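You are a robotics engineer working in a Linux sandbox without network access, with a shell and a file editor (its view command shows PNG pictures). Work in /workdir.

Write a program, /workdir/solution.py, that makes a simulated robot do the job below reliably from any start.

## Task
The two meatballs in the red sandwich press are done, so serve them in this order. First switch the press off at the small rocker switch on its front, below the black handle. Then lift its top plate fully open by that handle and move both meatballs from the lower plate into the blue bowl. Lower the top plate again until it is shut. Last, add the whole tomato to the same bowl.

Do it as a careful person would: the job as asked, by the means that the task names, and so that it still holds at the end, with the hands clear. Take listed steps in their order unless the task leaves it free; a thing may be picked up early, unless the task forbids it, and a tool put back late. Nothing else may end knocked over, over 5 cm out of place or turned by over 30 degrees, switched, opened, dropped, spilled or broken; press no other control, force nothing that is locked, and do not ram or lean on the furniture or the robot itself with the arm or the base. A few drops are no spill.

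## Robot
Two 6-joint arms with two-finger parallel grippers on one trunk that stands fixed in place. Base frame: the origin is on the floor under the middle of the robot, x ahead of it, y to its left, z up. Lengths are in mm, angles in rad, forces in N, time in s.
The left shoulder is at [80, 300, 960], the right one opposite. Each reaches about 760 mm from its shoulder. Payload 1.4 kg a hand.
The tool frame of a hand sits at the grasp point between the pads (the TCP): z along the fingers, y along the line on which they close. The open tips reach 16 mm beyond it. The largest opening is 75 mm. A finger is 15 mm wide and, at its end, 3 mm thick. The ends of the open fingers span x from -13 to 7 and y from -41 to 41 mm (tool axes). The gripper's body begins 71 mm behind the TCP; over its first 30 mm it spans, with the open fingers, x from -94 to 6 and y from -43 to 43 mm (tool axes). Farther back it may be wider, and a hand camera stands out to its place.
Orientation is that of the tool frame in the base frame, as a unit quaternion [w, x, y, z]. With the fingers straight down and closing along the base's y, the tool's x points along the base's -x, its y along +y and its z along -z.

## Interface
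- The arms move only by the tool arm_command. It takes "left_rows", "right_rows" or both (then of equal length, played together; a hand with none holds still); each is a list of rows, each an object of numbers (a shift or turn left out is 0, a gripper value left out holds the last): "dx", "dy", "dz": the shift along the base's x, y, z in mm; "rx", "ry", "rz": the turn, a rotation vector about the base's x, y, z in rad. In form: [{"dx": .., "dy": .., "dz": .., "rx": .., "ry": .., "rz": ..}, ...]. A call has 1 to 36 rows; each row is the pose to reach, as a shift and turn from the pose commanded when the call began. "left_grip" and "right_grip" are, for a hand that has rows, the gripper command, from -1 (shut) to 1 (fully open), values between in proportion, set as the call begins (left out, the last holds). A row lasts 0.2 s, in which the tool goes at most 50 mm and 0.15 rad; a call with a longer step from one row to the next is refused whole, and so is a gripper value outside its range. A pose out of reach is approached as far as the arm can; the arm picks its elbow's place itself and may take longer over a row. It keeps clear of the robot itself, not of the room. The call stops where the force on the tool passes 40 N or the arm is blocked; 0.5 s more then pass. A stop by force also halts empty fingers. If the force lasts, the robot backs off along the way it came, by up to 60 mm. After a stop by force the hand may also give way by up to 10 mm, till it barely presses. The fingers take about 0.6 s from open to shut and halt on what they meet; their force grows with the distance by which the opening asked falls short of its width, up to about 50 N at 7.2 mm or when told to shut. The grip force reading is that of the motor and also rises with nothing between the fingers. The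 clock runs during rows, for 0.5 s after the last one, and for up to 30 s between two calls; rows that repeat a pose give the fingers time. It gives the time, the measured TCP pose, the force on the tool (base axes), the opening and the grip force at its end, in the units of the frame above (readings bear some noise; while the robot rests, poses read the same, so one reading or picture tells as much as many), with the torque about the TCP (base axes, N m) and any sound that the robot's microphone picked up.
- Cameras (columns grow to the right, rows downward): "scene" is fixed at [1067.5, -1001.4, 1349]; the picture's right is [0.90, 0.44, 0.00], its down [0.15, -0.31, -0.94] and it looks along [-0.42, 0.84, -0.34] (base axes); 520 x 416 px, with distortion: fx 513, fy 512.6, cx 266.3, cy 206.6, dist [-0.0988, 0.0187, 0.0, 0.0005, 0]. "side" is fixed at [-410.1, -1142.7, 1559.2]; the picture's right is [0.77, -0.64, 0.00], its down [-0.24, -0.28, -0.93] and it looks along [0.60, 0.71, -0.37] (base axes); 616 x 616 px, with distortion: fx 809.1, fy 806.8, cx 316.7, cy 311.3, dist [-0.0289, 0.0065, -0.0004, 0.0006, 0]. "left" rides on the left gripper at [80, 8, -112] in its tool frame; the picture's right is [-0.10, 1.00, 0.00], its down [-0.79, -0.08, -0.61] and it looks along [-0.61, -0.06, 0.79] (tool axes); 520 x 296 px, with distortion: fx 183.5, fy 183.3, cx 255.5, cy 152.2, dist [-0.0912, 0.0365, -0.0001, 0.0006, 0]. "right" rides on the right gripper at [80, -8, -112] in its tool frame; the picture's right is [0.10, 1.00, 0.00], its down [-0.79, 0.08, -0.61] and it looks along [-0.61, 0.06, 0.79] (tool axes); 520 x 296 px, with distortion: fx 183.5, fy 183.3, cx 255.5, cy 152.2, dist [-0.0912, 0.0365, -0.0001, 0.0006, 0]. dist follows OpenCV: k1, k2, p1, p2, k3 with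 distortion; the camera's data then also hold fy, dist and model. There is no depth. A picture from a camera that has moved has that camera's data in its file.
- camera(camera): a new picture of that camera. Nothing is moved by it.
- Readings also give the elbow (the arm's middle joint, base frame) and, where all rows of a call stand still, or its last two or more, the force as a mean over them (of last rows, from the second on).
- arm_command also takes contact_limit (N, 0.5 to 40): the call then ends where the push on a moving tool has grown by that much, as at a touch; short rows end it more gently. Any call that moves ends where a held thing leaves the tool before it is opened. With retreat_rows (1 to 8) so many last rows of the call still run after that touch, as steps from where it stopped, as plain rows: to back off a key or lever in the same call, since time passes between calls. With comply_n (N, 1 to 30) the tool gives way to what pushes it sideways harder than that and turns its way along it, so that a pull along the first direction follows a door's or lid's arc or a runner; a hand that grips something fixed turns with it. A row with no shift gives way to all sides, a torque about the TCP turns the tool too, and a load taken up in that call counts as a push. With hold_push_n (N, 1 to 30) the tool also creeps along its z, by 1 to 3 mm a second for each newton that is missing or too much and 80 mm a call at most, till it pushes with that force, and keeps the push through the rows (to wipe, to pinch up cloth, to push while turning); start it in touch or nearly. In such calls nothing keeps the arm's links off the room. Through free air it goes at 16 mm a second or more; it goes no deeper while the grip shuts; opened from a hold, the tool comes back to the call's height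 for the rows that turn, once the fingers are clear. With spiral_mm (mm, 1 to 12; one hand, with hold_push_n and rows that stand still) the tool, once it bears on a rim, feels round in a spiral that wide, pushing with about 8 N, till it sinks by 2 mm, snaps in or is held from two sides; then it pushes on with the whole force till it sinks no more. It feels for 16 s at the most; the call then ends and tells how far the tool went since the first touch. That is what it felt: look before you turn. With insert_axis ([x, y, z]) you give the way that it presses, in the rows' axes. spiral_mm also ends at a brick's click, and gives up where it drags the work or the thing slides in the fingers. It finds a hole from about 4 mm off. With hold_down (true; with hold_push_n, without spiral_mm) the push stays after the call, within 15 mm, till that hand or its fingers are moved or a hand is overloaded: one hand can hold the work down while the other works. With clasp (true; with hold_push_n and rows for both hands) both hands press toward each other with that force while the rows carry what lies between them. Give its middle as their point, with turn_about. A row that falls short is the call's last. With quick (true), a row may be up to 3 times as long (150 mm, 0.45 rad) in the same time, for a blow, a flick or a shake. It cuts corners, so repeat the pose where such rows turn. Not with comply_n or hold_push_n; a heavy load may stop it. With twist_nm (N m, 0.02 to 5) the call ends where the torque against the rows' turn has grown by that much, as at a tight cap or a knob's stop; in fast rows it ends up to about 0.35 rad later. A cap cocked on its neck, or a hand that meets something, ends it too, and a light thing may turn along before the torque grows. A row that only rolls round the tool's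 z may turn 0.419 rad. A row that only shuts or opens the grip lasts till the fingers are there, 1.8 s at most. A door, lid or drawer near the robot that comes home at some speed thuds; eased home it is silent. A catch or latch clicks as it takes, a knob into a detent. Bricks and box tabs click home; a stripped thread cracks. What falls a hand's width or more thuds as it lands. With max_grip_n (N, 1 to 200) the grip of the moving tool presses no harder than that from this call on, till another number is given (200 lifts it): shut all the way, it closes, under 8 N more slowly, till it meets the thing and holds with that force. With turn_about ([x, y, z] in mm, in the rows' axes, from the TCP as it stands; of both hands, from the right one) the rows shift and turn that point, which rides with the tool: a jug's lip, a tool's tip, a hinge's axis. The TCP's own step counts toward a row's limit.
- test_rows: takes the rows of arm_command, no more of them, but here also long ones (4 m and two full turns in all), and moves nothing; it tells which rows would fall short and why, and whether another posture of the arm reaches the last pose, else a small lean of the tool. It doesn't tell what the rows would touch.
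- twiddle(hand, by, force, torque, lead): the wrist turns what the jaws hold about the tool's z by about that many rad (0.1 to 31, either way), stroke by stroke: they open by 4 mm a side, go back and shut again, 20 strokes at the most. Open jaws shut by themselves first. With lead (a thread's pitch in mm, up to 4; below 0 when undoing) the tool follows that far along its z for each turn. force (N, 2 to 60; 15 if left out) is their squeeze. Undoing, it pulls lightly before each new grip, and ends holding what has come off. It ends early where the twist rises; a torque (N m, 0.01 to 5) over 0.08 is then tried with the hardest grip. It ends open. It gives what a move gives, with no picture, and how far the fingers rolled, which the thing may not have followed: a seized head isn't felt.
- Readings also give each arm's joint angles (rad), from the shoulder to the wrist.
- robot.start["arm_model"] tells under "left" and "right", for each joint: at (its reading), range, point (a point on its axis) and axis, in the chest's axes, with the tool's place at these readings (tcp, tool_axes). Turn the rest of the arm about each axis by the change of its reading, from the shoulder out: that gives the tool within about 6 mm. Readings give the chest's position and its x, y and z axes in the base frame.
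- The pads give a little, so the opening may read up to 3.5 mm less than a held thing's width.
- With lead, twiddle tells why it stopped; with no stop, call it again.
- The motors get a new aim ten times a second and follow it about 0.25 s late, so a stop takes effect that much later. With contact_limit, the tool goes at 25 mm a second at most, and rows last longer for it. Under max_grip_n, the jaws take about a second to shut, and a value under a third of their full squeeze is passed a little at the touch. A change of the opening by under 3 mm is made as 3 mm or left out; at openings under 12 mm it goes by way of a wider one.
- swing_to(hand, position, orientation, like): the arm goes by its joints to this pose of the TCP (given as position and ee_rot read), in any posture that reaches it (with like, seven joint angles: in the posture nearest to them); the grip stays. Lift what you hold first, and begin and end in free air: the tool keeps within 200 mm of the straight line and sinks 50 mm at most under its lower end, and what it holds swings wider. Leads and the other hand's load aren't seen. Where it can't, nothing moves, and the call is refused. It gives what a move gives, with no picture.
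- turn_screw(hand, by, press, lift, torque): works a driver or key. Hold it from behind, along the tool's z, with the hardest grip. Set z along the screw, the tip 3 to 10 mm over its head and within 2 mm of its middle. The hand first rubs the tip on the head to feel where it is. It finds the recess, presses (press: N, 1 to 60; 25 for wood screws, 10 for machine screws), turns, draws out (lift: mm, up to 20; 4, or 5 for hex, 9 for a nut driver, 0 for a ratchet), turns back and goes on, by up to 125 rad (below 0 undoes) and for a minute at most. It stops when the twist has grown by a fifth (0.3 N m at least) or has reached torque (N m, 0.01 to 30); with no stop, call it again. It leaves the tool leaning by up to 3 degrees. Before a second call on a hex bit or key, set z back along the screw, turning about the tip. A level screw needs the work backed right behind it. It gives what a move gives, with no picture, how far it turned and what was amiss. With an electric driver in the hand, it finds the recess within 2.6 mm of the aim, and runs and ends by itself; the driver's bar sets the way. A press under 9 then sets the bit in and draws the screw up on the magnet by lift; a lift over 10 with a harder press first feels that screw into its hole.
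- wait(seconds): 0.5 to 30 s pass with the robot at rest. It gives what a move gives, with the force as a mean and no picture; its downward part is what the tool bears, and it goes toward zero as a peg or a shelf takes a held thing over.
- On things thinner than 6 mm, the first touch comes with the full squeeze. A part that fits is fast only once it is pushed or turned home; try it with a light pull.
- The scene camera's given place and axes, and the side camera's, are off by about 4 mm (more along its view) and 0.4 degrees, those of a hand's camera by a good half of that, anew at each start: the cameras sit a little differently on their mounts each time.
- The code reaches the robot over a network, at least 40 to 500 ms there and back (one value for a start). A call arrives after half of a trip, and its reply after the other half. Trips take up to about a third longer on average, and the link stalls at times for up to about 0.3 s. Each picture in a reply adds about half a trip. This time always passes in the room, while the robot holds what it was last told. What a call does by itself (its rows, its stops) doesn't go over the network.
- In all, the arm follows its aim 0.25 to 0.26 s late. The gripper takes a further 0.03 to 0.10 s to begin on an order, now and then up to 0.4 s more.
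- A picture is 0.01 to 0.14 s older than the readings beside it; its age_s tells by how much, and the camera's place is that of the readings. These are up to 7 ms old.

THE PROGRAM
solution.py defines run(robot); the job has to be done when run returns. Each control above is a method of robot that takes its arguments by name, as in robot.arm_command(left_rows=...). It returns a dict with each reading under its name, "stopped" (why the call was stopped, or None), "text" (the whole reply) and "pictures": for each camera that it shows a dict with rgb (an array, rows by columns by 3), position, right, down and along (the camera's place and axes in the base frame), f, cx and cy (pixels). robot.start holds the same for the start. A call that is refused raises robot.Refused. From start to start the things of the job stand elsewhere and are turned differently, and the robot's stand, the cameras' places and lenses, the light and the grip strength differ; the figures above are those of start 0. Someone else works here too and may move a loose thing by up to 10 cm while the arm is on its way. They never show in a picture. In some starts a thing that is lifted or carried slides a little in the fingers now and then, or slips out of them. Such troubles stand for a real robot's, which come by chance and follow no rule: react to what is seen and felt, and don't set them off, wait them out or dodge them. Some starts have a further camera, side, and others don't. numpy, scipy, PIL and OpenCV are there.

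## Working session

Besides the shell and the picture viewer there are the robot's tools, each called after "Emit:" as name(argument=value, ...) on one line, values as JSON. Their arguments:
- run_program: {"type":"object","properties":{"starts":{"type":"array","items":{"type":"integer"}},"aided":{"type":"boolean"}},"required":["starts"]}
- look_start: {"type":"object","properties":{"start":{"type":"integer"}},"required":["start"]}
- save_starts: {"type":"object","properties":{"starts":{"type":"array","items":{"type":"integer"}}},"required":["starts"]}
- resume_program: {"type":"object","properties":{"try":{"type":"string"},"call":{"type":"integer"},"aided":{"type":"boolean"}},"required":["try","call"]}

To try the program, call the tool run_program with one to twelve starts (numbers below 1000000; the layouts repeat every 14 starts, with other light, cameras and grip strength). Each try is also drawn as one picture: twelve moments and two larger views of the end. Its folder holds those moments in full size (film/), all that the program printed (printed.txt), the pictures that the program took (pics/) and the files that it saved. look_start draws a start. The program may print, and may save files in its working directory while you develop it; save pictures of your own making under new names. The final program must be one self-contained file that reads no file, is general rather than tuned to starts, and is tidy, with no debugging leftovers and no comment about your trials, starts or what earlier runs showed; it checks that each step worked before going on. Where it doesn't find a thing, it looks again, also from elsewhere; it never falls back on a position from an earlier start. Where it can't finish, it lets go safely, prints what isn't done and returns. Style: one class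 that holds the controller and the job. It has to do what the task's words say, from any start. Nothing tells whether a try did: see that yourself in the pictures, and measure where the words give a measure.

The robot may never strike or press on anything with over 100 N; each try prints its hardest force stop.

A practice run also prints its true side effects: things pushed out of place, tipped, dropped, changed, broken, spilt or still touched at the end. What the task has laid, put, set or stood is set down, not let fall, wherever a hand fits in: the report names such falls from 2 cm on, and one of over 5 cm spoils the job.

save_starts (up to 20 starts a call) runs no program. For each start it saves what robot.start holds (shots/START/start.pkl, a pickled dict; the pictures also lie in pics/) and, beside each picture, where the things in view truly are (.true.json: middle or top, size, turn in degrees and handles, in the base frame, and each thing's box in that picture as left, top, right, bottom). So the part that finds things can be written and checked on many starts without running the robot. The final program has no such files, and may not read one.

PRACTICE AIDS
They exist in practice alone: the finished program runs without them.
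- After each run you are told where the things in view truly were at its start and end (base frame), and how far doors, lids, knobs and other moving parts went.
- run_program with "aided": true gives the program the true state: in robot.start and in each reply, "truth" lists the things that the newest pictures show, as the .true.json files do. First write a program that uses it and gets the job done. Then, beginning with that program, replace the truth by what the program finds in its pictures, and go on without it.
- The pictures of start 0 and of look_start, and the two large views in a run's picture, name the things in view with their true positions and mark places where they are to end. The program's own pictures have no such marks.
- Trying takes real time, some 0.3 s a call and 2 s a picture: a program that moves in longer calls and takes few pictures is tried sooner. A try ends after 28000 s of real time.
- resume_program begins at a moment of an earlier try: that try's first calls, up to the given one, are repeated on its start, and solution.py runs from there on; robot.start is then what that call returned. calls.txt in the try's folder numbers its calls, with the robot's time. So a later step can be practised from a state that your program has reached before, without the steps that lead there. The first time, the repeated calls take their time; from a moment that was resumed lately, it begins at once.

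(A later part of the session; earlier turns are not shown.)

```bash
cd /workdir; python3 -c "import cv2,scipy,numpy,PIL;print(cv2.__version__,scipy.__version__,numpy.__version__,PIL.__version__)"; python3 -c "import matplotlib" ; python3 -c "import torch"; python3 -c "import sklearn"; python3 -c "import numba"; which gcc g++ cc; mkdir -p tools; cat > tools/list.py <<'E'
import pickle,json,glob,sys,numpy as np
for s in map(int,sys.argv[1:]):
    d=pickle.load(open(f'shots/{s}/start.pkl','rb'))
    T={}
    for f in sorted(glob.glob(f'shots/{s}/pics/*.true.json')):
        for t in json.load(open(f))['things']:
            T[(t['name'],tuple(t['centre']))]=t
    print('==',s,list(d['pictures']),'scene',d['pictures']['scene']['position'],d['pictures']['scene']['f'],d['pictures']['scene']['rgb'].shape,d['chest position'],d['left_position'])
    for k,t in sorted(T.items()):
        print('   ',{a:b for a,b in t.items() if a not in('box','moves','shut_open','tilt')})
E
python3 tools/list.py 0 1 2 3 4 5 6 7 8 9 10 11 12 13 14 15
```

```text
4.12.0 1.16.1 2.3.5 12.3.0
== 0 ['scene', 'right', 'left', 'side'] scene [ 1067.5 -1001.4  1349. ] 513.0 (416, 520, 3) [-0.2, -0.1, 960.1] [397.8, 300.7, 886.0]
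    {'name': 'blue rice bowl', 'centre': [768.0, -121.0, 768.0], 'size': [112.0, 112.0, 56.0], 'yaw': 94.0, 'foot_top_z': [740.0, 796.0]}
    {'name': 'meatball', 'centre': [562.0, 111.0, 815.0], 'size': [34.0, 34.0, 34.0], 'yaw': -88.0, 'foot_top_z': [798.0, 832.0]}
    {'name': 'meatball', 'centre': [617.0, 51.0, 815.0], 'size': [34.0, 34.0, 34.0], 'yaw': 79.0, 'foot_top_z': [798.0, 832.0]}
    {'name': 'sandwich press', 'centre': [629.0, 171.0, 774.0], 'size': [300.0, 263.0, 67.0], 'yaw': -55.0, 'foot_top_z': [740.0, 807.0]}
    {'name': 'sandwich press cord', 'centre': [757.0, 331.0, 775.0], 'corners': [[853.0, 307.0, 755.0], [749.0, 399.0, 791.0], [688.0, 365.0, 775.0], [739.0, 247.0, 754.0]], 'top_z': 792.0}
    {'name': 'sandwich press plate', 'centre': [614.0, 160.0, 851.0], 'handles': [[483.0, 68.0, 864.0]], 'axis': [-0.57, 0.82, 0.0], 'pivot': [726.0, 238.0, 811.0], 'now': 7.4}
    {'name': 'sandwich press switch', 'centre': [580.0, 2.0, 767.0], 'handles': [[580.0, 2.0, 760.0]], 'axis': [0.57, -0.82, 0.0], 'pivot': [582.0, 3.0, 768.0], 'now': 7.0}
    {'name': 'tomato', 'centre': [504.0, -86.0, 766.0], 'size': [66.0, 66.0, 51.0], 'yaw': 19.0, 'foot_top_z': [740.0, 791.0]}
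== 1 ['scene', 'right', 'left', 'side'] scene [ 983.7 -722.6 1196.6] 416.6 (416, 520, 3) [0.0, 0.1, 960.1] [396.6, 300.4, 884.7]
    {'name': 'blue rice bowl', 'centre': [779.0, -182.0, 768.0], 'size': [112.0, 112.0, 56.0], 'yaw': -90.0, 'foot_top_z': [740.0, 796.0]}
    {'name': 'meatball', 'centre': [546.0, 136.0, 815.0], 'size': [34.0, 34.0, 34.0], 'yaw': -87.0, 'foot_top_z': [798.0, 832.0]}
    {'name': 'meatball', 'centre': [645.0, 6.0, 815.0], 'size': [34.0, 34.0, 34.0], 'yaw': 73.0, 'foot_top_z': [798.0, 832.0]}
    {'name': 'sandwich press', 'centre': [629.0, 121.0, 774.0], 'size': [300.0, 263.0, 67.0], 'yaw': -55.0, 'foot_top_z': [740.0, 807.0]}
    {'name': 'sandwich press cord', 'centre': [757.0, 281.0, 775.0], 'corners': [[853.0, 257.0, 755.0], [749.0, 349.0, 791.0], [688.0, 315.0, 775.0], [739.0, 197.0, 754.0]], 'top_z': 792.0}
    {'name': 'sandwich press plate', 'centre': [614.0, 110.0, 854.0], 'handles': [[484.0, 19.0, 870.0]], 'axis': [-0.57, 0.82, 0.0], 'pivot': [726.0, 188.0, 811.0], 'now': 8.6}
    {'name': 'sandwich press switch', 'centre': [580.0, -48.0, 767.0], 'handles': [[580.0, -48.0, 760.0]], 'axis': [0.57, -0.82, 0.0], 'pivot': [582.0, -47.0, 768.0], 'now': 7.0}
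    {'name': 'tomato', 'centre': [526.0, -210.0, 766.0], 'size': [66.0, 66.0, 51.0], 'yaw': -122.0, 'foot_top_z': [740.0, 791.0]}
== 2 ['scene', 'right', 'left', 'side'] scene [ 1011.3 -1060.1  1216.5] 513.0 (416, 520, 3) [-0.1, -0.1, 960.0] [305.3, 301.5, 888.4]
    {'name': 'blue rice bowl', 'centre': [693.0, -144.0, 768.0], 'size': [112.0, 112.0, 56.0], 'yaw': 107.0, 'foot_top_z': [740.0, 796.0]}
    {'name': 'meatball', 'centre': [465.0, 103.0, 815.0], 'size': [34.0, 34.0, 34.0], 'yaw': 24.0, 'foot_top_z': [798.0, 832.0]}
    {'name': 'meatball', 'centre': [520.0, 29.0, 815.0], 'size': [34.0, 34.0, 34.0], 'yaw': -64.0, 'foot_top_z': [798.0, 832.0]}
    {'name': 'sandwich press', 'centre': [529.0, 171.0, 774.0], 'size': [300.0, 263.0, 67.0], 'yaw': -55.0, 'foot_top_z': [740.0, 807.0]}
    {'name': 'sandwich press cord', 'centre': [657.0, 331.0, 775.0], 'corners': [[753.0, 307.0, 755.0], [649.0, 399.0, 791.0], [588.0, 365.0, 775.0], [639.0, 247.0, 754.0]], 'top_z': 792.0}
    {'name': 'sandwich press plate', 'centre': [514.0, 159.0, 850.0], 'handles': [[382.0, 68.0, 862.0]], 'axis': [-0.57, 0.82, 0.0], 'pivot': [626.0, 238.0, 811.0], 'now': 7.0}
    {'name': 'sandwich press switch', 'centre': [480.0, 2.0, 767.0], 'handles': [[480.0, 2.0, 760.0]], 'axis': [0.57, -0.82, 0.0], 'pivot': [482.0, 3.0, 768.0], 'now': 7.0}
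    {'name': 'tomato', 'centre': [404.0, -74.0, 766.0], 'size': [66.0, 66.0, 51.0], 'yaw': -90.0, 'foot_top_z': [740.0, 791.0]}
== 3 ['scene', 'right', 'left', 'side'] scene [1246.1 -189.5 1818.9] 513.0 (416, 520, 3) [0.1, 0.1, 960.0] [398.0, 300.5, 885.5]
    {'name': 'blue rice bowl', 'centre': [617.0, -130.0, 768.0], 'size': [112.0, 112.0, 56.0], 'yaw': -160.0, 'foot_top_z': [740.0, 796.0]}
    {'name': 'meatball', 'centre': [553.0, 104.0, 815.0], 'size': [34.0, 34.0, 34.0], 'yaw': -58.0, 'foot_top_z': [798.0, 832.0]}
    {'name': 'sandwich press', 'centre': [579.0, 171.0, 774.0], 'size': [300.0, 263.0, 67.0], 'yaw': -55.0, 'foot_top_z': [740.0, 807.0]}
    {'name': 'sandwich press cord', 'centre': [707.0, 331.0, 775.0], 'corners': [[803.0, 307.0, 755.0], [699.0, 399.0, 791.0], [638.0, 365.0, 775.0], [689.0, 247.0, 754.0]], 'top_z': 792.0}
    {'name': 'sandwich press plate', 'centre': [564.0, 160.0, 853.0], 'handles': [[433.0, 68.0, 868.0]], 'axis': [-0.57, 0.82, 0.0], 'pivot': [676.0, 238.0, 811.0], 'now': 8.2}
    {'name': 'sandwich press plug', 'centre': [800.0, 350.0, 754.0], 'size': [26.0, 24.0, 28.0], 'yaw': -90.0, 'foot_top_z': [740.0, 768.0]}
    {'name': 'sandwich press switch', 'centre': [530.0, 2.0, 767.0], 'handles': [[530.0, 2.0, 760.0]], 'axis': [0.57, -0.82, 0.0], 'pivot': [532.0, 3.0, 768.0], 'now': 7.0}
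    {'name': 'tomato', 'centre': [367.0, -199.0, 766.0], 'size': [66.0, 66.0, 51.0], 'yaw': 144.0, 'foot_top_z': [740.0, 791.0]}
== 4 ['scene', 'right', 'left', 'side'] scene [1081.7 -421.  1878.1] 513.0 (416, 520, 3) [0.0, 0.1, 960.2] [398.3, 302.7, 885.3]
    {'name': 'blue rice bowl', 'centre': [588.0, -133.0, 768.0], 'size': [112.0, 112.0, 56.0], 'yaw': 130.0, 'foot_top_z': [740.0, 796.0]}
    {'name': 'meatball', 'centre': [506.0, 136.0, 815.0], 'size': [34.0, 34.0, 34.0], 'yaw': -168.0, 'foot_top_z': [798.0, 832.0]}
    {'name': 'meatball', 'centre': [559.0, 64.0, 815.0], 'size': [34.0, 34.0, 34.0], 'yaw': -28.0, 'foot_top_z': [798.0, 832.0]}
    {'name': 'sandwich press', 'centre': [579.0, 171.0, 774.0], 'size': [300.0, 263.0, 67.0], 'yaw': -55.0, 'foot_top_z': [740.0, 807.0]}
    {'name': 'sandwich press cord', 'centre': [707.0, 331.0, 775.0], 'corners': [[803.0, 307.0, 755.0], [699.0, 399.0, 791.0], [638.0, 365.0, 775.0], [689.0, 247.0, 754.0]], 'top_z': 792.0}
    {'name': 'sandwich press plate', 'centre': [564.0, 160.0, 851.0], 'handles': [[433.0, 68.0, 864.0]], 'axis': [-0.57, 0.82, 0.0], 'pivot': [676.0, 238.0, 811.0], 'now': 7.4}
    {'name': 'sandwich press plug', 'centre': [800.0, 350.0, 754.0], 'size': [26.0, 24.0, 28.0], 'yaw': -90.0, 'foot_top_z': [740.0, 768.0]}
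    {'name': 'sandwich press switch', 'centre': [530.0, 2.0, 767.0], 'handles': [[530.0, 2.0, 760.0]], 'axis': [0.57, -0.82, 0.0], 'pivot': [532.0, 3.0, 768.0], 'now': 7.0}
    {'name': 'tomato', 'centre': [366.0, -194.0, 766.0], 'size': [66.0, 66.0, 51.0], 'yaw': 28.0, 'foot_top_z': [740.0, 791.0]}
== 5 ['scene', 'right', 'left', 'side'] scene [ -17.1 -673.2 1158.1] 513.0 (416, 520, 3) [0.1, 0.1, 960.1] [399.4, 303.2, 885.7]
    {'name': 'blue rice bowl', 'centre': [597.0, -164.0, 768.0], 'size': [112.0, 112.0, 56.0], 'yaw': 101.0, 'foot_top_z': [740.0, 796.0]}
    {'name': 'meatball', 'centre': [514.0, 158.0, 815.0], 'size': [34.0, 34.0, 34.0], 'yaw': 55.0, 'foot_top_z': [798.0, 832.0]}
    {'name': 'meatball', 'centre': [571.0, 51.0, 815.0], 'size': [34.0, 34.0, 34.0], 'yaw': 142.0, 'foot_top_z': [798.0, 832.0]}
    {'name': 'sandwich press', 'centre': [579.0, 171.0, 774.0], 'size': [300.0, 263.0, 67.0], 'yaw': -55.0, 'foot_top_z': [740.0, 807.0]}
    {'name': 'sandwich press cord', 'centre': [707.0, 331.0, 775.0], 'corners': [[803.0, 307.0, 755.0], [699.0, 399.0, 791.0], [638.0, 365.0, 775.0], [689.0, 247.0, 754.0]], 'top_z': 792.0}
    {'name': 'sandwich press plate', 'centre': [564.0, 160.0, 853.0], 'handles': [[433.0, 68.0, 868.0]], 'axis': [-0.57, 0.82, 0.0], 'pivot': [676.0, 238.0, 811.0], 'now': 8.2}
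    {'name': 'sandwich press plug', 'centre': [800.0, 350.0, 754.0], 'size': [26.0, 24.0, 28.0], 'yaw': -90.0, 'foot_top_z': [740.0, 768.0]}
    {'name': 'sandwich press switch', 'centre': [530.0, 2.0, 767.0], 'handles': [[530.0, 2.0, 760.0]], 'axis': [0.57, -0.82, 0.0], 'pivot': [532.0, 3.0, 768.0], 'now': 7.0}
    {'name': 'tomato', 'centre': [424.0, -104.0, 766.0], 'size': [66.0, 66.0, 51.0], 'yaw': -14.0, 'foot_top_z': [740.0, 791.0]}
== 6 ['scene', 'right', 'left', 'side'] scene [  957.3 -1048.1  1316.6] 513.0 (416, 520, 3) [-0.1, 0.1, 959.9] [396.8, 302.5, 884.9]
    {'name': 'blue rice bowl', 'centre': [641.0, -169.0, 768.0], 'size': [112.0, 112.0, 56.0], 'yaw': 133.0, 'foot_top_z': [740.0, 796.0]}
    {'name': 'meatball', 'centre': [560.0, 13.0, 815.0], 'size': [34.0, 34.0, 34.0], 'yaw': -151.0, 'foot_top_z': [798.0, 832.0]}
    {'name': 'sandwich press', 'centre': [579.0, 121.0, 774.0], 'size': [300.0, 263.0, 67.0], 'yaw': -55.0, 'foot_top_z': [740.0, 807.0]}
    {'name': 'sandwich press cord', 'centre': [707.0, 281.0, 775.0], 'corners': [[803.0, 257.0, 755.0], [699.0, 349.0, 791.0], [638.0, 315.0, 775.0], [689.0, 197.0, 754.0]], 'top_z': 792.0}
    {'name': 'sandwich press plate', 'centre': [564.0, 110.0, 852.0], 'handles': [[433.0, 18.0, 866.0]], 'axis': [-0.57, 0.82, 0.0], 'pivot': [676.0, 188.0, 811.0], 'now': 7.8}
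    {'name': 'sandwich press plug', 'centre': [800.0, 300.0, 754.0], 'size': [26.0, 24.0, 28.0], 'yaw': -90.0, 'foot_top_z': [740.0, 768.0]}
    {'name': 'sandwich press switch', 'centre': [530.0, -48.0, 767.0], 'handles': [[530.0, -48.0, 760.0]], 'axis': [0.57, -0.82, 0.0], 'pivot': [532.0, -47.0, 768.0], 'now': 7.0}
    {'name': 'tomato', 'centre': [497.0, -248.0, 766.0], 'size': [66.0, 66.0, 51.0], 'yaw': 7.0, 'foot_top_z': [740.0, 791.0]}
== 7 ['scene', 'right', 'left', 'side'] scene [1254.2 -404.5 1877. ] 500.3 (416, 520, 3) [-0.1, -0.0, 959.9] [396.5, 301.0, 884.9]
    {'name': 'blue rice bowl', 'centre': [735.0, -181.0, 768.0], 'size': [112.0, 112.0, 56.0], 'yaw': -106.0, 'foot_top_z': [740.0, 796.0]}
    {'name': 'meatball', 'centre': [523.0, 156.0, 815.0], 'size': [34.0, 34.0, 34.0], 'yaw': 37.0, 'foot_top_z': [798.0, 832.0]}
    {'name': 'meatball', 'centre': [582.0, 28.0, 815.0], 'size': [34.0, 34.0, 34.0], 'yaw': 28.0, 'foot_top_z': [798.0, 832.0]}
    {'name': 'sandwich press', 'centre': [629.0, 121.0, 774.0], 'size': [300.0, 263.0, 67.0], 'yaw': -55.0, 'foot_top_z': [740.0, 807.0]}
    {'name': 'sandwich press cord', 'centre': [757.0, 281.0, 775.0], 'corners': [[853.0, 257.0, 755.0], [749.0, 349.0, 791.0], [688.0, 315.0, 775.0], [739.0, 197.0, 754.0]], 'top_z': 792.0}
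    {'name': 'sandwich press plate', 'centre': [614.0, 110.0, 852.0], 'handles': [[483.0, 18.0, 866.0]], 'axis': [-0.57, 0.82, 0.0], 'pivot': [726.0, 188.0, 811.0], 'now': 7.9}
    {'name': 'sandwich press switch', 'centre': [580.0, -48.0, 767.0], 'handles': [[580.0, -48.0, 760.0]], 'axis': [0.57, -0.82, 0.0], 'pivot': [582.0, -47.0, 768.0], 'now': 7.0}
    {'name': 'tomato', 'centre': [547.0, -218.0, 766.0], 'size': [66.0, 66.0, 51.0], 'yaw': -4.0, 'foot_top_z': [740.0, 791.0]}
== 8 ['scene', 'right', 'left', 'side'] scene [1043.9 -584.1 1401.7] 383.9 (416, 520, 3) [0.1, -0.1, 960.0] [397.9, 302.8, 885.3]
    {'name': 'blue rice bowl', 'centre': [753.0, -168.0, 768.0], 'size': [112.0, 112.0, 56.0], 'yaw': 130.0, 'foot_top_z': [740.0, 796.0]}
    {'name': 'meatball', 'centre': [537.0, 191.0, 815.0], 'size': [34.0, 34.0, 34.0], 'yaw': -160.0, 'foot_top_z': [798.0, 832.0]}
    {'name': 'meatball', 'centre': [619.0, 38.0, 815.0], 'size': [34.0, 34.0, 34.0], 'yaw': -40.0, 'foot_top_z': [798.0, 832.0]}
    {'name': 'sandwich press', 'centre': [629.0, 171.0, 774.0], 'size': [300.0, 263.0, 67.0], 'yaw': -55.0, 'foot_top_z': [740.0, 807.0]}
    {'name': 'sandwich press cord', 'centre': [757.0, 331.0, 775.0], 'corners': [[853.0, 307.0, 755.0], [749.0, 399.0, 791.0], [688.0, 365.0, 775.0], [739.0, 247.0, 754.0]], 'top_z': 792.0}
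    {'name': 'sandwich press plate', 'centre': [614.0, 160.0, 852.0], 'handles': [[483.0, 68.0, 867.0]], 'axis': [-0.57, 0.82, 0.0], 'pivot': [726.0, 238.0, 811.0], 'now': 8.0}
    {'name': 'sandwich press switch', 'centre': [580.0, 2.0, 767.0], 'handles': [[580.0, 2.0, 760.0]], 'axis': [0.57, -0.82, 0.0], 'pivot': [582.0, 3.0, 768.0], 'now': 7.0}
    {'name': 'tomato', 'centre': [552.0, -96.0, 766.0], 'size': [66.0, 66.0, 51.0], 'yaw': 95.0, 'foot_top_z': [740.0, 791.0]}
== 9 ['scene', 'right', 'left', 'side'] scene [  603.  -1194.9  1157.9] 513.0 (416, 520, 3) [-0.0, 0.0, 959.9] [397.2, 300.9, 885.2]
    {'name': 'blue rice bowl', 'centre': [752.0, -162.0, 768.0], 'size': [112.0, 112.0, 56.0], 'yaw': 81.0, 'foot_top_z': [740.0, 796.0]}
    {'name': 'meatball', 'centre': [497.0, 152.0, 815.0], 'size': [34.0, 34.0, 34.0], 'yaw': -90.0, 'foot_top_z': [798.0, 832.0]}
    {'name': 'meatball', 'centre': [582.0, 94.0, 815.0], 'size': [34.0, 34.0, 34.0], 'yaw': -128.0, 'foot_top_z': [798.0, 832.0]}
    {'name': 'sandwich press', 'centre': [629.0, 121.0, 774.0], 'size': [300.0, 263.0, 67.0], 'yaw': -55.0, 'foot_top_z': [740.0, 807.0]}
    {'name': 'sandwich press cord', 'centre': [757.0, 281.0, 775.0], 'corners': [[853.0, 257.0, 755.0], [749.0, 349.0, 791.0], [688.0, 315.0, 775.0], [739.0, 197.0, 754.0]], 'top_z': 792.0}
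    {'name': 'sandwich press plate', 'centre': [614.0, 110.0, 853.0], 'handles': [[484.0, 18.0, 870.0]], 'axis': [-0.57, 0.82, 0.0], 'pivot': [726.0, 188.0, 811.0], 'now': 8.5}
    {'name': 'sandwich press switch', 'centre': [580.0, -48.0, 767.0], 'handles': [[580.0, -48.0, 760.0]], 'axis': [0.57, -0.82, 0.0], 'pivot': [582.0, -47.0, 768.0], 'now': 7.0}
    {'name': 'tomato', 'centre': [581.0, -199.0, 766.0], 'size': [66.0, 66.0, 51.0], 'yaw': 29.0, 'foot_top_z': [740.0, 791.0]}
== 10 ['scene', 'right', 'left', 'side'] scene [ 853.5 -745.8 1163.6] 438.4 (416, 520, 3) [-0.1, -0.1, 959.9] [397.1, 300.6, 885.3]
    {'name': 'blue rice bowl', 'centre': [673.0, -156.0, 768.0], 'size': [112.0, 112.0, 56.0], 'yaw': 155.0, 'foot_top_z': [740.0, 796.0]}
    {'name': 'meatball', 'centre': [493.0, 139.0, 815.0], 'size': [34.0, 34.0, 34.0], 'yaw': 107.0, 'foot_top_z': [798.0, 832.0]}
    {'name': 'meatball', 'centre': [542.0, 57.0, 815.0], 'size': [34.0, 34.0, 34.0], 'yaw': -13.0, 'foot_top_z': [798.0, 832.0]}
    {'name': 'sandwich press', 'centre': [579.0, 171.0, 774.0], 'size': [300.0, 263.0, 67.0], 'yaw': -55.0, 'foot_top_z': [740.0, 807.0]}
    {'name': 'sandwich press cord', 'centre': [707.0, 331.0, 775.0], 'corners': [[803.0, 307.0, 755.0], [699.0, 399.0, 791.0], [638.0, 365.0, 775.0], [689.0, 247.0, 754.0]], 'top_z': 792.0}
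    {'name': 'sandwich press plate', 'centre': [564.0, 159.0, 850.0], 'handles': [[432.0, 68.0, 862.0]], 'axis': [-0.57, 0.82, 0.0], 'pivot': [676.0, 238.0, 811.0], 'now': 7.0}
    {'name': 'sandwich press plug', 'centre': [800.0, 350.0, 754.0], 'size': [26.0, 24.0, 28.0], 'yaw': -90.0, 'foot_top_z': [740.0, 768.0]}
    {'name': 'sandwich press switch', 'centre': [530.0, 2.0, 767.0], 'handles': [[530.0, 2.0, 760.0]], 'axis': [0.57, -0.82, 0.0], 'pivot': [532.0, 3.0, 768.0], 'now': 7.0}
    {'name': 'tomato', 'centre': [546.0, -168.0, 766.0], 'size': [66.0, 66.0, 51.0], 'yaw': -169.0, 'foot_top_z': [740.0, 791.0]}
== 11 ['scene', 'right', 'left', 'side'] scene [ 609.2 -862.2 1136.5] 455.1 (416, 520, 3) [-0.0, 0.1, 960.1] [397.3, 299.4, 885.1]
    {'name': 'blue rice bowl', 'centre': [670.0, -226.0, 768.0], 'size': [112.0, 112.0, 56.0], 'yaw': -70.0, 'foot_top_z': [740.0, 796.0]}
    {'name': 'meatball', 'centre': [606.0, 57.0, 815.0], 'size': [34.0, 34.0, 34.0], 'yaw': 29.0, 'foot_top_z': [798.0, 832.0]}
    {'name': 'meatball', 'centre': [627.0, 2.0, 815.0], 'size': [34.0, 34.0, 34.0], 'yaw': -92.0, 'foot_top_z': [798.0, 832.0]}
    {'name': 'sandwich press', 'centre': [629.0, 121.0, 774.0], 'size': [300.0, 263.0, 67.0], 'yaw': -55.0, 'foot_top_z': [740.0, 807.0]}
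    {'name': 'sandwich press cord', 'centre': [757.0, 281.0, 775.0], 'corners': [[853.0, 257.0, 755.0], [749.0, 349.0, 791.0], [688.0, 315.0, 775.0], [739.0, 197.0, 754.0]], 'top_z': 792.0}
    {'name': 'sandwich press plate', 'centre': [614.0, 110.0, 853.0], 'handles': [[484.0, 18.0, 869.0]], 'axis': [-0.57, 0.82, 0.0], 'pivot': [726.0, 188.0, 811.0], 'now': 8.4}
    {'name': 'sandwich press switch', 'centre': [580.0, -48.0, 767.0], 'handles': [[580.0, -48.0, 760.0]], 'axis': [0.57, -0.82, 0.0], 'pivot': [582.0, -47.0, 768.0], 'now': 7.0}
    {'name': 'tomato', 'centre': [486.0, -134.0, 766.0], 'size': [66.0, 66.0, 51.0], 'yaw': 160.0, 'foot_top_z': [740.0, 791.0]}
== 12 ['scene', 'right', 'left', 'side'] scene [  853.5 -1125.8  1260.2] 513.0 (416, 520, 3) [0.0, 0.0, 959.9] [398.1, 303.0, 885.7]
    {'name': 'blue rice bowl', 'centre': [766.0, -128.0, 768.0], 'size': [112.0, 112.0, 56.0], 'yaw': 16.0, 'foot_top_z': [740.0, 796.0]}
    {'name': 'meatball', 'centre': [563.0, 164.0, 815.0], 'size': [34.0, 34.0, 34.0], 'yaw': 39.0, 'foot_top_z': [798.0, 832.0]}
    {'name': 'meatball', 'centre': [611.0, 79.0, 815.0], 'size': [34.0, 34.0, 34.0], 'yaw': -119.0, 'foot_top_z': [798.0, 832.0]}
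    {'name': 'sandwich press', 'centre': [629.0, 171.0, 774.0], 'size': [300.0, 263.0, 67.0], 'yaw': -55.0, 'foot_top_z': [740.0, 807.0]}
    {'name': 'sandwich press cord', 'centre': [757.0, 331.0, 775.0], 'corners': [[853.0, 307.0, 755.0], [749.0, 399.0, 791.0], [688.0, 365.0, 775.0], [739.0, 247.0, 754.0]], 'top_z': 792.0}
    {'name': 'sandwich press plate', 'centre': [614.0, 160.0, 853.0], 'handles': [[483.0, 68.0, 869.0]], 'axis': [-0.57, 0.82, 0.0], 'pivot': [726.0, 238.0, 811.0], 'now': 8.3}
    {'name': 'sandwich press switch', 'centre': [580.0, 2.0, 767.0], 'handles': [[580.0, 2.0, 760.0]], 'axis': [0.57, -0.82, 0.0], 'pivot': [582.0, 3.0, 768.0], 'now': 7.0}
    {'name': 'tomato', 'centre': [524.0, -116.0, 766.0], 'size': [66.0, 66.0, 51.0], 'yaw': -89.0, 'foot_top_z': [740.0, 791.0]}
== 13 ['scene', 'right', 'left', 'side'] scene [ 624.3 -834.9 1258.8] 455.5 (416, 520, 3) [0.0, 0.1, 960.2] [397.4, 298.7, 885.1]
    {'name': 'blue rice bowl', 'centre': [775.0, -200.0, 768.0], 'size': [112.0, 112.0, 56.0], 'yaw': 178.0, 'foot_top_z': [740.0, 796.0]}
    {'name': 'meatball', 'centre': [563.0, 109.0, 815.0], 'size': [34.0, 34.0, 34.0], 'yaw': 43.0, 'foot_top_z': [798.0, 832.0]}
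    {'name': 'meatball', 'centre': [593.0, 10.0, 815.0], 'size': [34.0, 34.0, 34.0], 'yaw': 132.0, 'foot_top_z': [798.0, 832.0]}
    {'name': 'sandwich press', 'centre': [629.0, 121.0, 774.0], 'size': [300.0, 263.0, 67.0], 'yaw': -55.0, 'foot_top_z': [740.0, 807.0]}
    {'name': 'sandwich press cord', 'centre': [757.0, 281.0, 775.0], 'corners': [[853.0, 257.0, 755.0], [749.0, 349.0, 791.0], [688.0, 315.0, 775.0], [739.0, 197.0, 754.0]], 'top_z': 792.0}
    {'name': 'sandwich press plate', 'centre': [614.0, 110.0, 853.0], 'handles': [[483.0, 18.0, 868.0]], 'axis': [-0.57, 0.82, 0.0], 'pivot': [726.0, 188.0, 811.0], 'now': 8.2}
    {'name': 'sandwich press switch', 'centre': [580.0, -48.0, 767.0], 'handles': [[580.0, -48.0, 760.0]], 'axis': [0.57, -0.82, 0.0], 'pivot': [582.0, -47.0, 768.0], 'now': 7.0}
    {'name': 'tomato', 'centre': [504.0, -192.0, 766.0], 'size': [66.0, 66.0, 51.0], 'yaw': 62.0, 'foot_top_z': [740.0, 791.0]}
== 14 ['scene', 'right', 'left', 'side'] scene [ 781.1 -789.8 1120.4] 477.7 (416, 520, 3) [-0.1, 0.0, 960.0] [397.5, 300.3, 885.3]
    {'name': 'blue rice bowl', 'centre': [768.0, -121.0, 768.0], 'size': [112.0, 112.0, 56.0], 'yaw': 94.0, 'foot_top_z': [740.0, 796.0]}
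    {'name': 'meatball', 'centre': [562.0, 111.0, 815.0], 'size': [34.0, 34.0, 34.0], 'yaw': -88.0, 'foot_top_z': [798.0, 832.0]}
    {'name': 'meatball', 'centre': [617.0, 51.0, 815.0], 'size': [34.0, 34.0, 34.0], 'yaw': 79.0, 'foot_top_z': [798.0, 832.0]}
    {'name': 'sandwich press', 'centre': [629.0, 171.0, 774.0], 'size': [300.0, 263.0, 67.0], 'yaw': -55.0, 'foot_top_z': [740.0, 807.0]}
    {'name': 'sandwich press cord', 'centre': [757.0, 331.0, 775.0], 'corners': [[853.0, 307.0, 755.0], [749.0, 399.0, 791.0], [688.0, 365.0, 775.0], [739.0, 247.0, 754.0]], 'top_z': 792.0}
    {'name': 'sandwich press plate', 'centre': [614.0, 160.0, 851.0], 'handles': [[483.0, 68.0, 864.0]], 'axis': [-0.57, 0.82, 0.0], 'pivot': [726.0, 238.0, 811.0], 'now': 7.4}
    {'name': 'sandwich press switch', 'centre': [580.0, 2.0, 767.0], 'handles': [[580.0, 2.0, 760.0]], 'axis': [0.57, -0.82, 0.0], 'pivot': [582.0, 3.0, 768.0], 'now': 7.0}
    {'name': 'tomato', 'centre': [504.0, -86.0, 766.0], 'size': [66.0, 66.0, 51.0], 'yaw': 19.0, 'foot_top_z': [740.0, 791.0]}
== 15 ['scene', 'right', 'left', 'side'] scene [ 973.9 -744.1 1130.1] 436.0 (416, 520, 3) [0.0, -0.1, 959.9] [396.9, 300.8, 885.6]
    {'name': 'blue rice bowl', 'centre': [779.0, -182.0, 768.0], 'size': [112.0, 112.0, 56.0], 'yaw': -90.0, 'foot_top_z': [740.0, 796.0]}
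    {'name': 'meatball', 'centre': [546.0, 136.0, 815.0], 'size': [34.0, 34.0, 34.0], 'yaw': -87.0, 'foot_top_z': [798.0, 832.0]}
    {'name': 'meatball', 'centre': [645.0, 6.0, 815.0], 'size': [34.0, 34.0, 34.0], 'yaw': 73.0, 'foot_top_z': [798.0, 832.0]}
    {'name': 'sandwich press', 'centre': [629.0, 121.0, 774.0], 'size': [300.0, 263.0, 67.0], 'yaw': -55.0, 'foot_top_z': [740.0, 807.0]}
    {'name': 'sandwich press cord', 'centre': [757.0, 281.0, 775.0], 'corners': [[853.0, 257.0, 755.0], [749.0, 349.0, 791.0], [688.0, 315.0, 775.0], [739.0, 197.0, 754.0]], 'top_z': 792.0}
    {'name': 'sandwich press plate', 'centre': [614.0, 110.0, 854.0], 'handles': [[484.0, 19.0, 870.0]], 'axis': [-0.57, 0.82, 0.0], 'pivot': [726.0, 188.0, 811.0], 'now': 8.6}
    {'name': 'sandwich press switch', 'centre': [580.0, -48.0, 767.0], 'handles': [[580.0, -48.0, 760.0]], 'axis': [0.57, -0.82, 0.0], 'pivot': [582.0, -47.0, 768.0], 'now': 7.0}
    {'name': 'tomato', 'centre': [526.0, -210.0, 766.0], 'size': [66.0, 66.0, 51.0], 'yaw': -122.0, 'foot_top_z': [740.0, 791.0]}Traceback (most recent call last):
  File "<string>", line 1, in <module>
    import matplotlib
ModuleNotFoundError: No module named 'matplotlib'
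Traceback (most recent call last):
  File "<string>", line 1, in <module>
    import torch
ModuleNotFoundError: No module named 'torch'
Traceback (most recent call last):
  File "<string>", line 1, in <module>
    import sklearn
ModuleNotFoundError: No module named 'sklearn'
Traceback (most recent call last):
  File "<string>", line 1, in <module>
    import numba
ModuleNotFoundError: No module named 'numba'
which: no gcc in (/usr/local/sbin:/usr/local/bin:/usr/sbin:/usr/bin:/sbin:/bin)
which: no g++ in (/usr/local/sbin:/usr/local/bin:/usr/sbin:/usr/bin:/sbin:/bin)
which: no cc in (/usr/local/sbin:/usr/local/bin:/usr/sbin:/usr/bin:/sbin:/bin)
```

```bash
cd /workdir; cat > tools/mont.py <<'E'
import pickle,sys,numpy as np,cv2
cam=sys.argv[1]; out=sys.argv[2]; cols=int(sys.argv[3])
ims=[]
for s in map(int,sys.argv[4:]):
    d=pickle.load(open(f'shots/{s}/start.pkl','rb'))
    if cam not in d['pictures']: continue
    im=d['pictures'][cam]['rgb'][:,:,::-1].copy()
    cv2.putText(im,str(s),(5,25),0,0.9,(0,255,255),2)
    ims.append(im)
h=max(i.shape[0] for i in ims);w=max(i.shape[1] for i in ims)
rows=(len(ims)+cols-1)//cols
M=np.zeros((rows*h,cols*w,3),np.uint8)
for k,i in enumerate(ims):
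    M[k//cols*h:k//cols*h+i.shape[0],k%cols*w:k%cols*w+i.shape[1]]=i
cv2.imwrite(out,M)
E
mkdir -p v; python3 tools/mont.py scene v/m1.png 3 0 1 2 3 4 5 6 7 8; python3 tools/mont.py scene v/m2.png 3 9 10 11 12 13 14 15 16 17
```

```text
(no output)
```

View /workdir/v/m1.png

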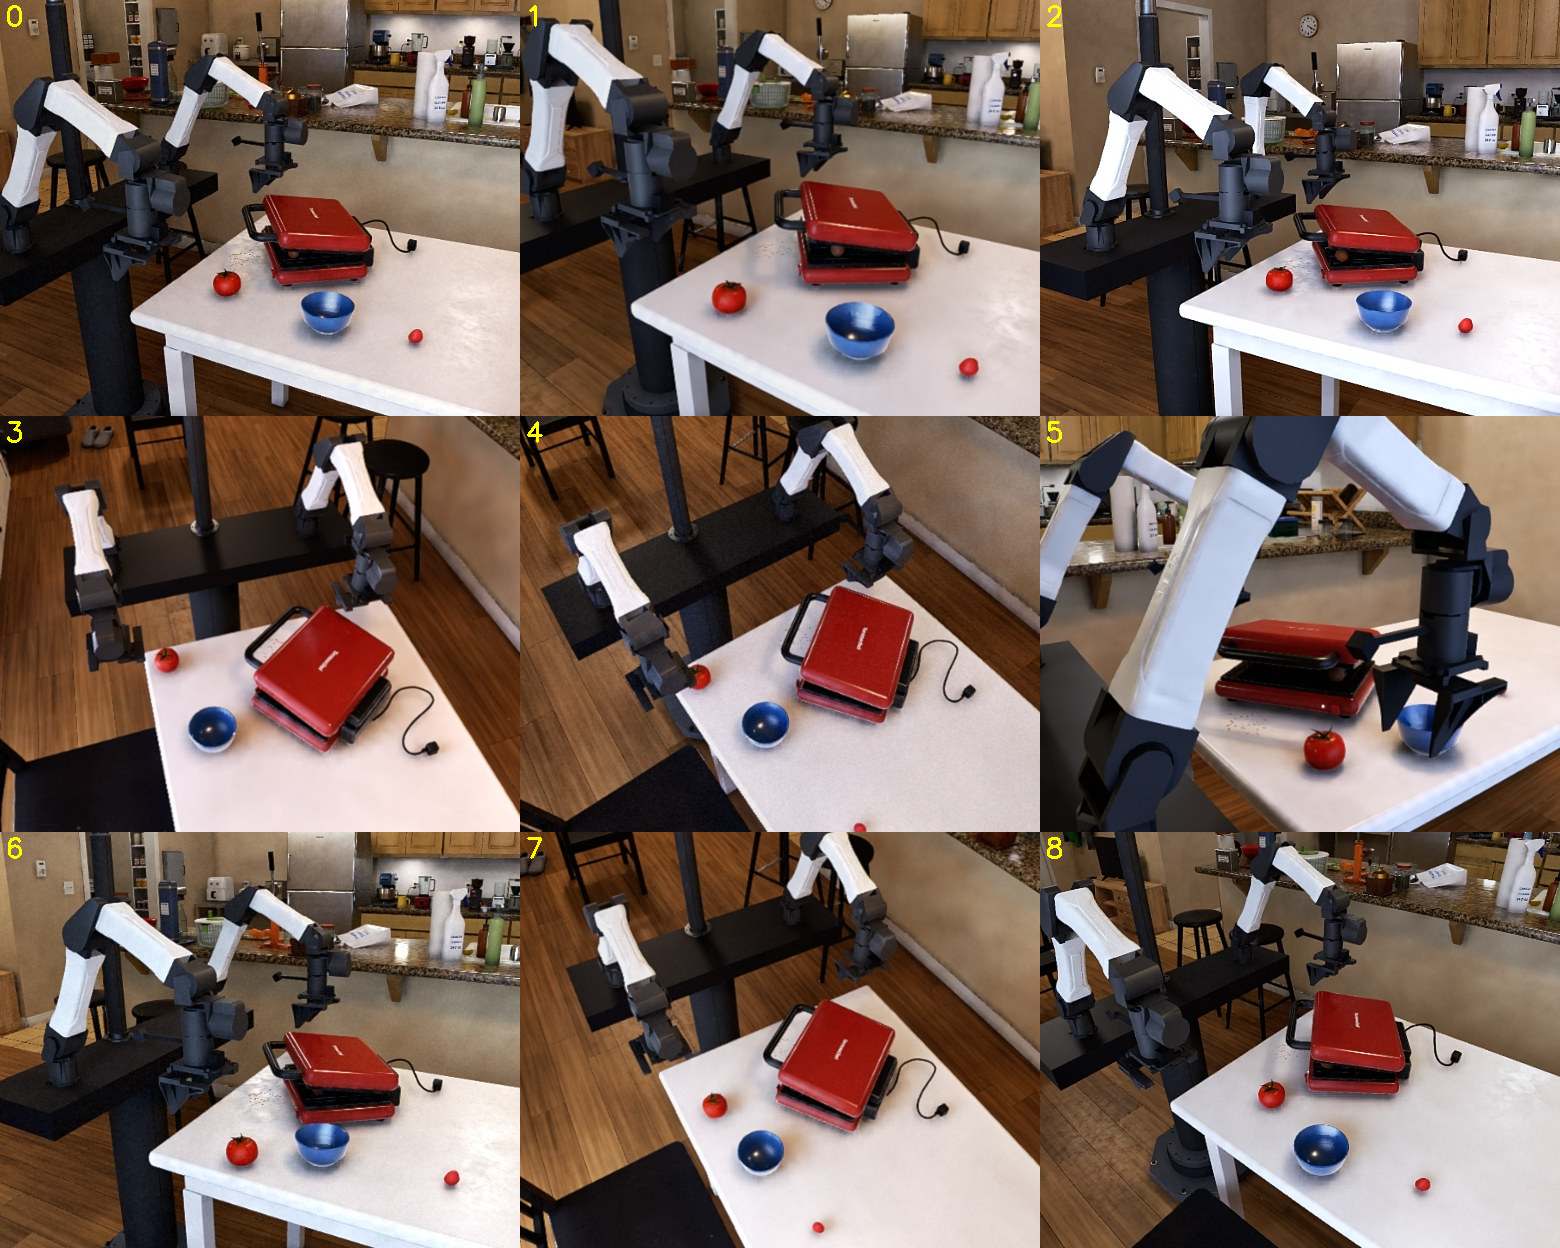

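View /workdir/v/m2.png

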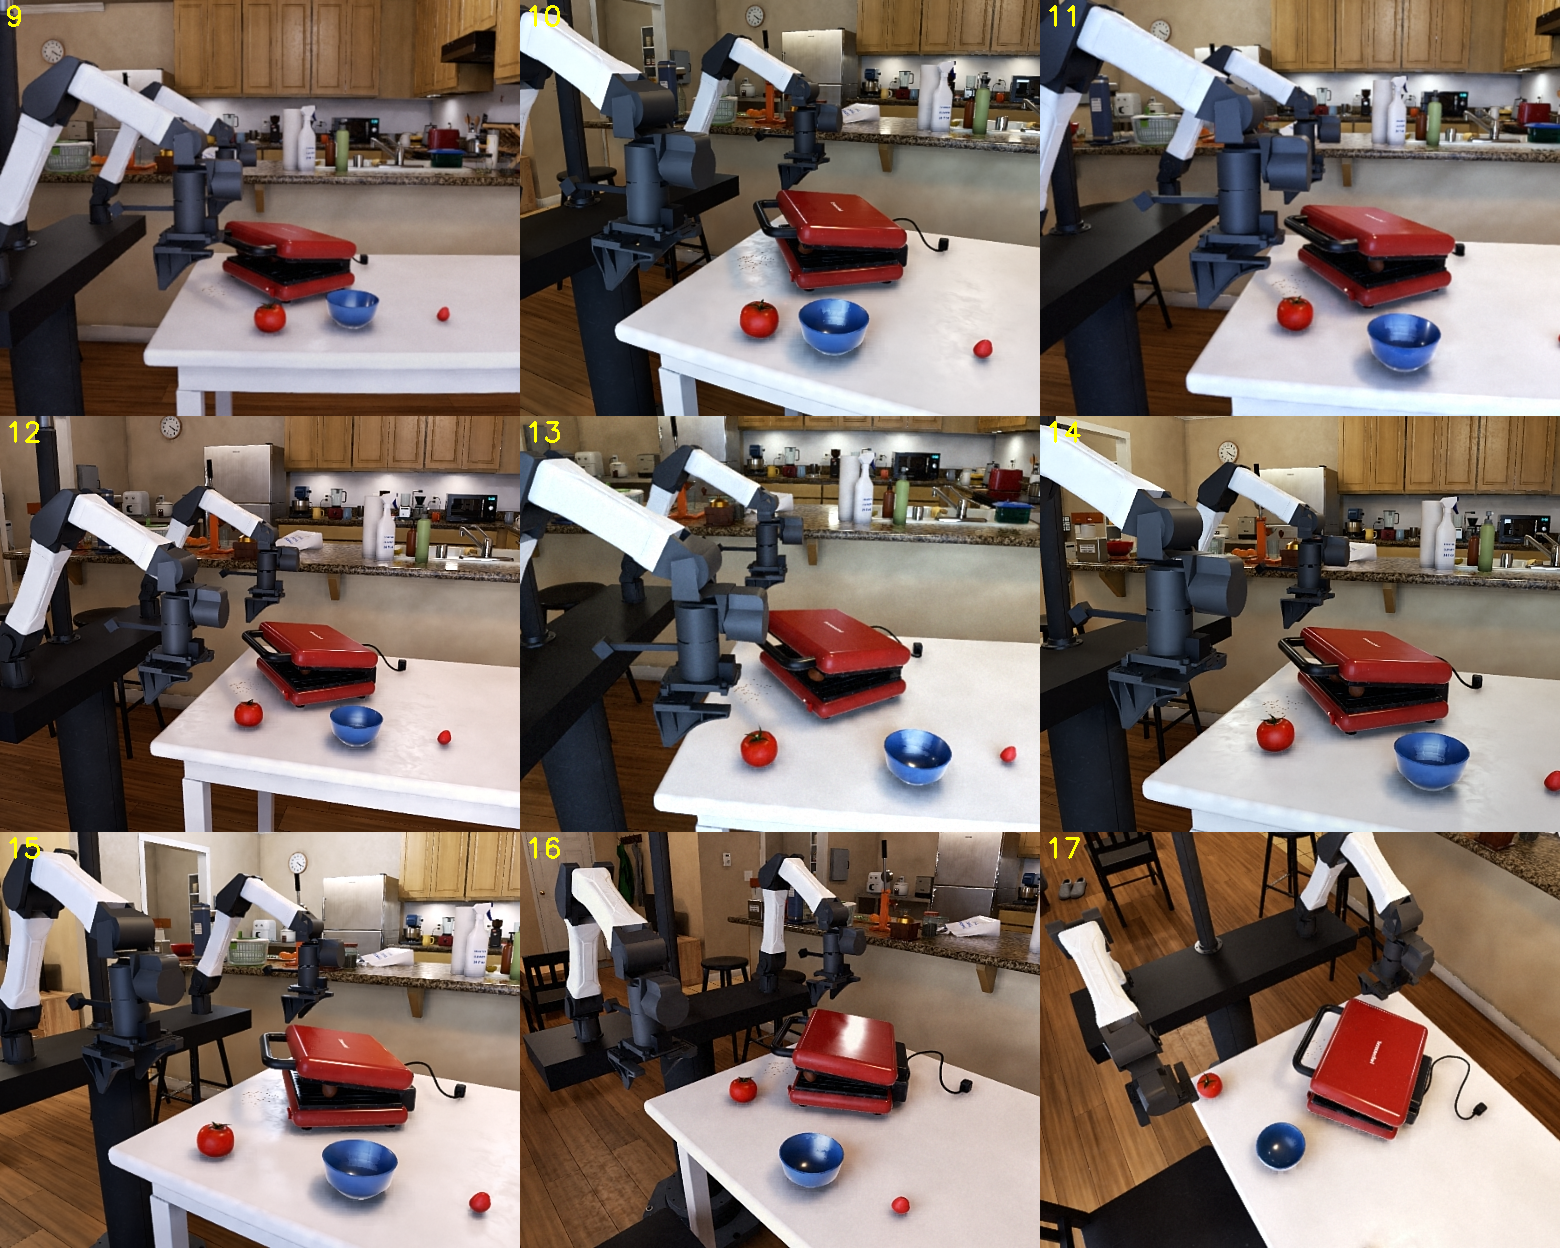

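```bash
cd /workdir; python3 tools/mont.py side v/m1.png 3 1 2 3 4 5 6;  python3 tools/mont.py right v/m2.png 3 0 1 2 3 4 5 6 7 8 9 10 11; python3 - <<'E'
import pickle
for s in range(20):
    d=pickle.load(open(f'shots/{s}/start.pkl','rb'))
    P=d['pictures']
    print(s,[(c,P[c]['position'].tolist(),P[c]['f'],P[c]['rgb'].shape[:2]) for c in P if c in('side',)],[(P[c]['f'],P[c]['cx'],P[c]['cy'],P[c]['dist'][:2].tolist(),P[c]['rgb'].shape[:2]) for c in ('left','right')], d['right_position'])
E
```

```text
0 [('side', [-410.1, -1142.7, 1559.2], 809.1, (616, 616))] [(183.5, 255.5, 152.2, [-0.0912, 0.0365], (296, 520)), (183.5, 255.5, 152.2, [-0.0912, 0.0365], (296, 520))] [398.8, -299.4, 884.6]
1 [('side', [301.3, 173.9, 1807.2], 612.9, (616, 616))] [(183.5, 255.5, 152.2, [-0.0912, 0.0365], (296, 520)), (183.5, 255.5, 152.2, [-0.0912, 0.0365], (296, 520))] [397.9, -303.1, 884.4]
2 [('side', [513.5, -140.5, 2197.7], 802.3, (616, 616))] [(183.5, 255.5, 152.2, [-0.0912, 0.0365], (296, 520)), (183.5, 255.5, 152.2, [-0.0912, 0.0365], (296, 520))] [397.3, -298.0, 884.3]
3 [('side', [275.1, 423.8, 2100.8], 749.0, (616, 616))] [(183.5, 255.5, 152.2, [-0.0912, 0.0365], (296, 520)), (183.5, 255.5, 152.2, [-0.0912, 0.0365], (296, 520))] [399.0, -303.0, 884.6]
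4 [('side', [-79.5, -1046.8, 1309.6], 809.1, (616, 616))] [(183.5, 255.5, 152.2, [-0.0912, 0.0365], (296, 520)), (183.5, 255.5, 152.2, [-0.0912, 0.0365], (296, 520))] [397.6, -299.8, 884.5]
5 [('side', [306.5, 218.3, 1776.4], 551.4, (616, 616))] [(183.5, 255.5, 152.2, [-0.0912, 0.0365], (296, 520)), (183.5, 255.5, 152.2, [-0.0912, 0.0365], (296, 520))] [397.7, -299.7, 884.1]
6 [('side', [353.1, 88.3, 1833.6], 591.6, (616, 616))] [(183.5, 255.5, 152.2, [-0.0912, 0.0365], (296, 520)), (183.5, 255.5, 152.2, [-0.0912, 0.0365], (296, 520))] [396.9, -300.4, 884.4]
7 [('side', [671.9, -200.4, 1820.5], 620.5, (616, 616))] [(183.5, 255.5, 152.2, [-0.0912, 0.0365], (296, 520)), (183.5, 255.5, 152.2, [-0.0912, 0.0365], (296, 520))] [399.2, -299.6, 884.0]
8 [('side', [697.5, -143.2, 2195.6], 809.1, (616, 616))] [(183.5, 255.5, 152.2, [-0.0912, 0.0365], (296, 520)), (183.5, 255.5, 152.2, [-0.0912, 0.0365], (296, 520))] [398.2, -299.9, 884.5]
9 [('side', [-34.6, -636.4, 1108.3], 592.0, (616, 616))] [(183.5, 255.5, 152.2, [-0.0912, 0.0365], (296, 520)), (183.5, 255.5, 152.2, [-0.0912, 0.0365], (296, 520))] [397.6, -299.4, 884.3]
10 [('side', [179.5, -313.9, 2113.2], 809.1, (616, 616))] [(183.5, 255.5, 152.2, [-0.0912, 0.0365], (296, 520)), (183.5, 255.5, 152.2, [-0.0912, 0.0365], (296, 520))] [398.4, -303.2, 884.3]
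11 [('side', [-35.1, -695.1, 1136.6], 626.5, (616, 616))] [(183.5, 255.5, 152.2, [-0.0912, 0.0365], (296, 520)), (183.5, 255.5, 152.2, [-0.0912, 0.0365], (296, 520))] [397.7, -300.3, 884.0]
12 [('side', [263.2, 70.8, 1790.4], 660.1, (616, 616))] [(183.5, 255.5, 152.2, [-0.0912, 0.0365], (296, 520)), (183.5, 255.5, 152.2, [-0.0912, 0.0365], (296, 520))] [398.0, -297.4, 884.4]
13 [('side', [362.3, 198.6, 1827.9], 607.5, (616, 616))] [(183.5, 255.5, 152.2, [-0.0912, 0.0365], (296, 520)), (183.5, 255.5, 152.2, [-0.0912, 0.0365], (296, 520))] [398.5, -300.7, 884.3]
14 [('side', [398.0, 247.5, 1778.7], 582.1, (616, 616))] [(183.5, 255.5, 152.2, [-0.0912, 0.0365], (296, 520)), (183.5, 255.5, 152.2, [-0.0912, 0.0365], (296, 520))] [399.0, -299.4, 884.3]
15 [('side', [681.1, -112.9, 1840.9], 600.9, (616, 616))] [(183.5, 255.5, 152.2, [-0.0912, 0.0365], (296, 520)), (183.5, 255.5, 152.2, [-0.0912, 0.0365], (296, 520))] [397.7, -300.5, 884.5]
16 [('side', [648.5, -63.4, 1833.4], 538.2, (616, 616))] [(183.5, 255.5, 152.2, [-0.0912, 0.0365], (296, 520)), (183.5, 255.5, 152.2, [-0.0912, 0.0365], (296, 520))] [397.3, -297.9, 884.3]
17 [('side', [404.5, 333.4, 2137.8], 809.1, (616, 616))] [(183.5, 255.5, 152.2, [-0.0912, 0.0365], (296, 520)), (183.5, 255.5, 152.2, [-0.0912, 0.0365], (296, 520))] [399.1, -300.2, 884.3]
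18 [('side', [320.8, 292.1, 1779.3], 510.0, (616, 616))] [(183.5, 255.5, 152.2, [-0.0912, 0.0365], (296, 520)), (183.5, 255.5, 152.2, [-0.0912, 0.0365], (296, 520))] [397.9, -297.7, 884.3]
19 [('side', [344.1, 134.5, 1800.1], 587.4, (616, 616))] [(183.5, 255.5, 152.2, [-0.0912, 0.0365], (296, 520)), (183.5, 255.5, 152.2, [-0.0912, 0.0365], (296, 520))] [397.6, -302.6, 884.3]
```

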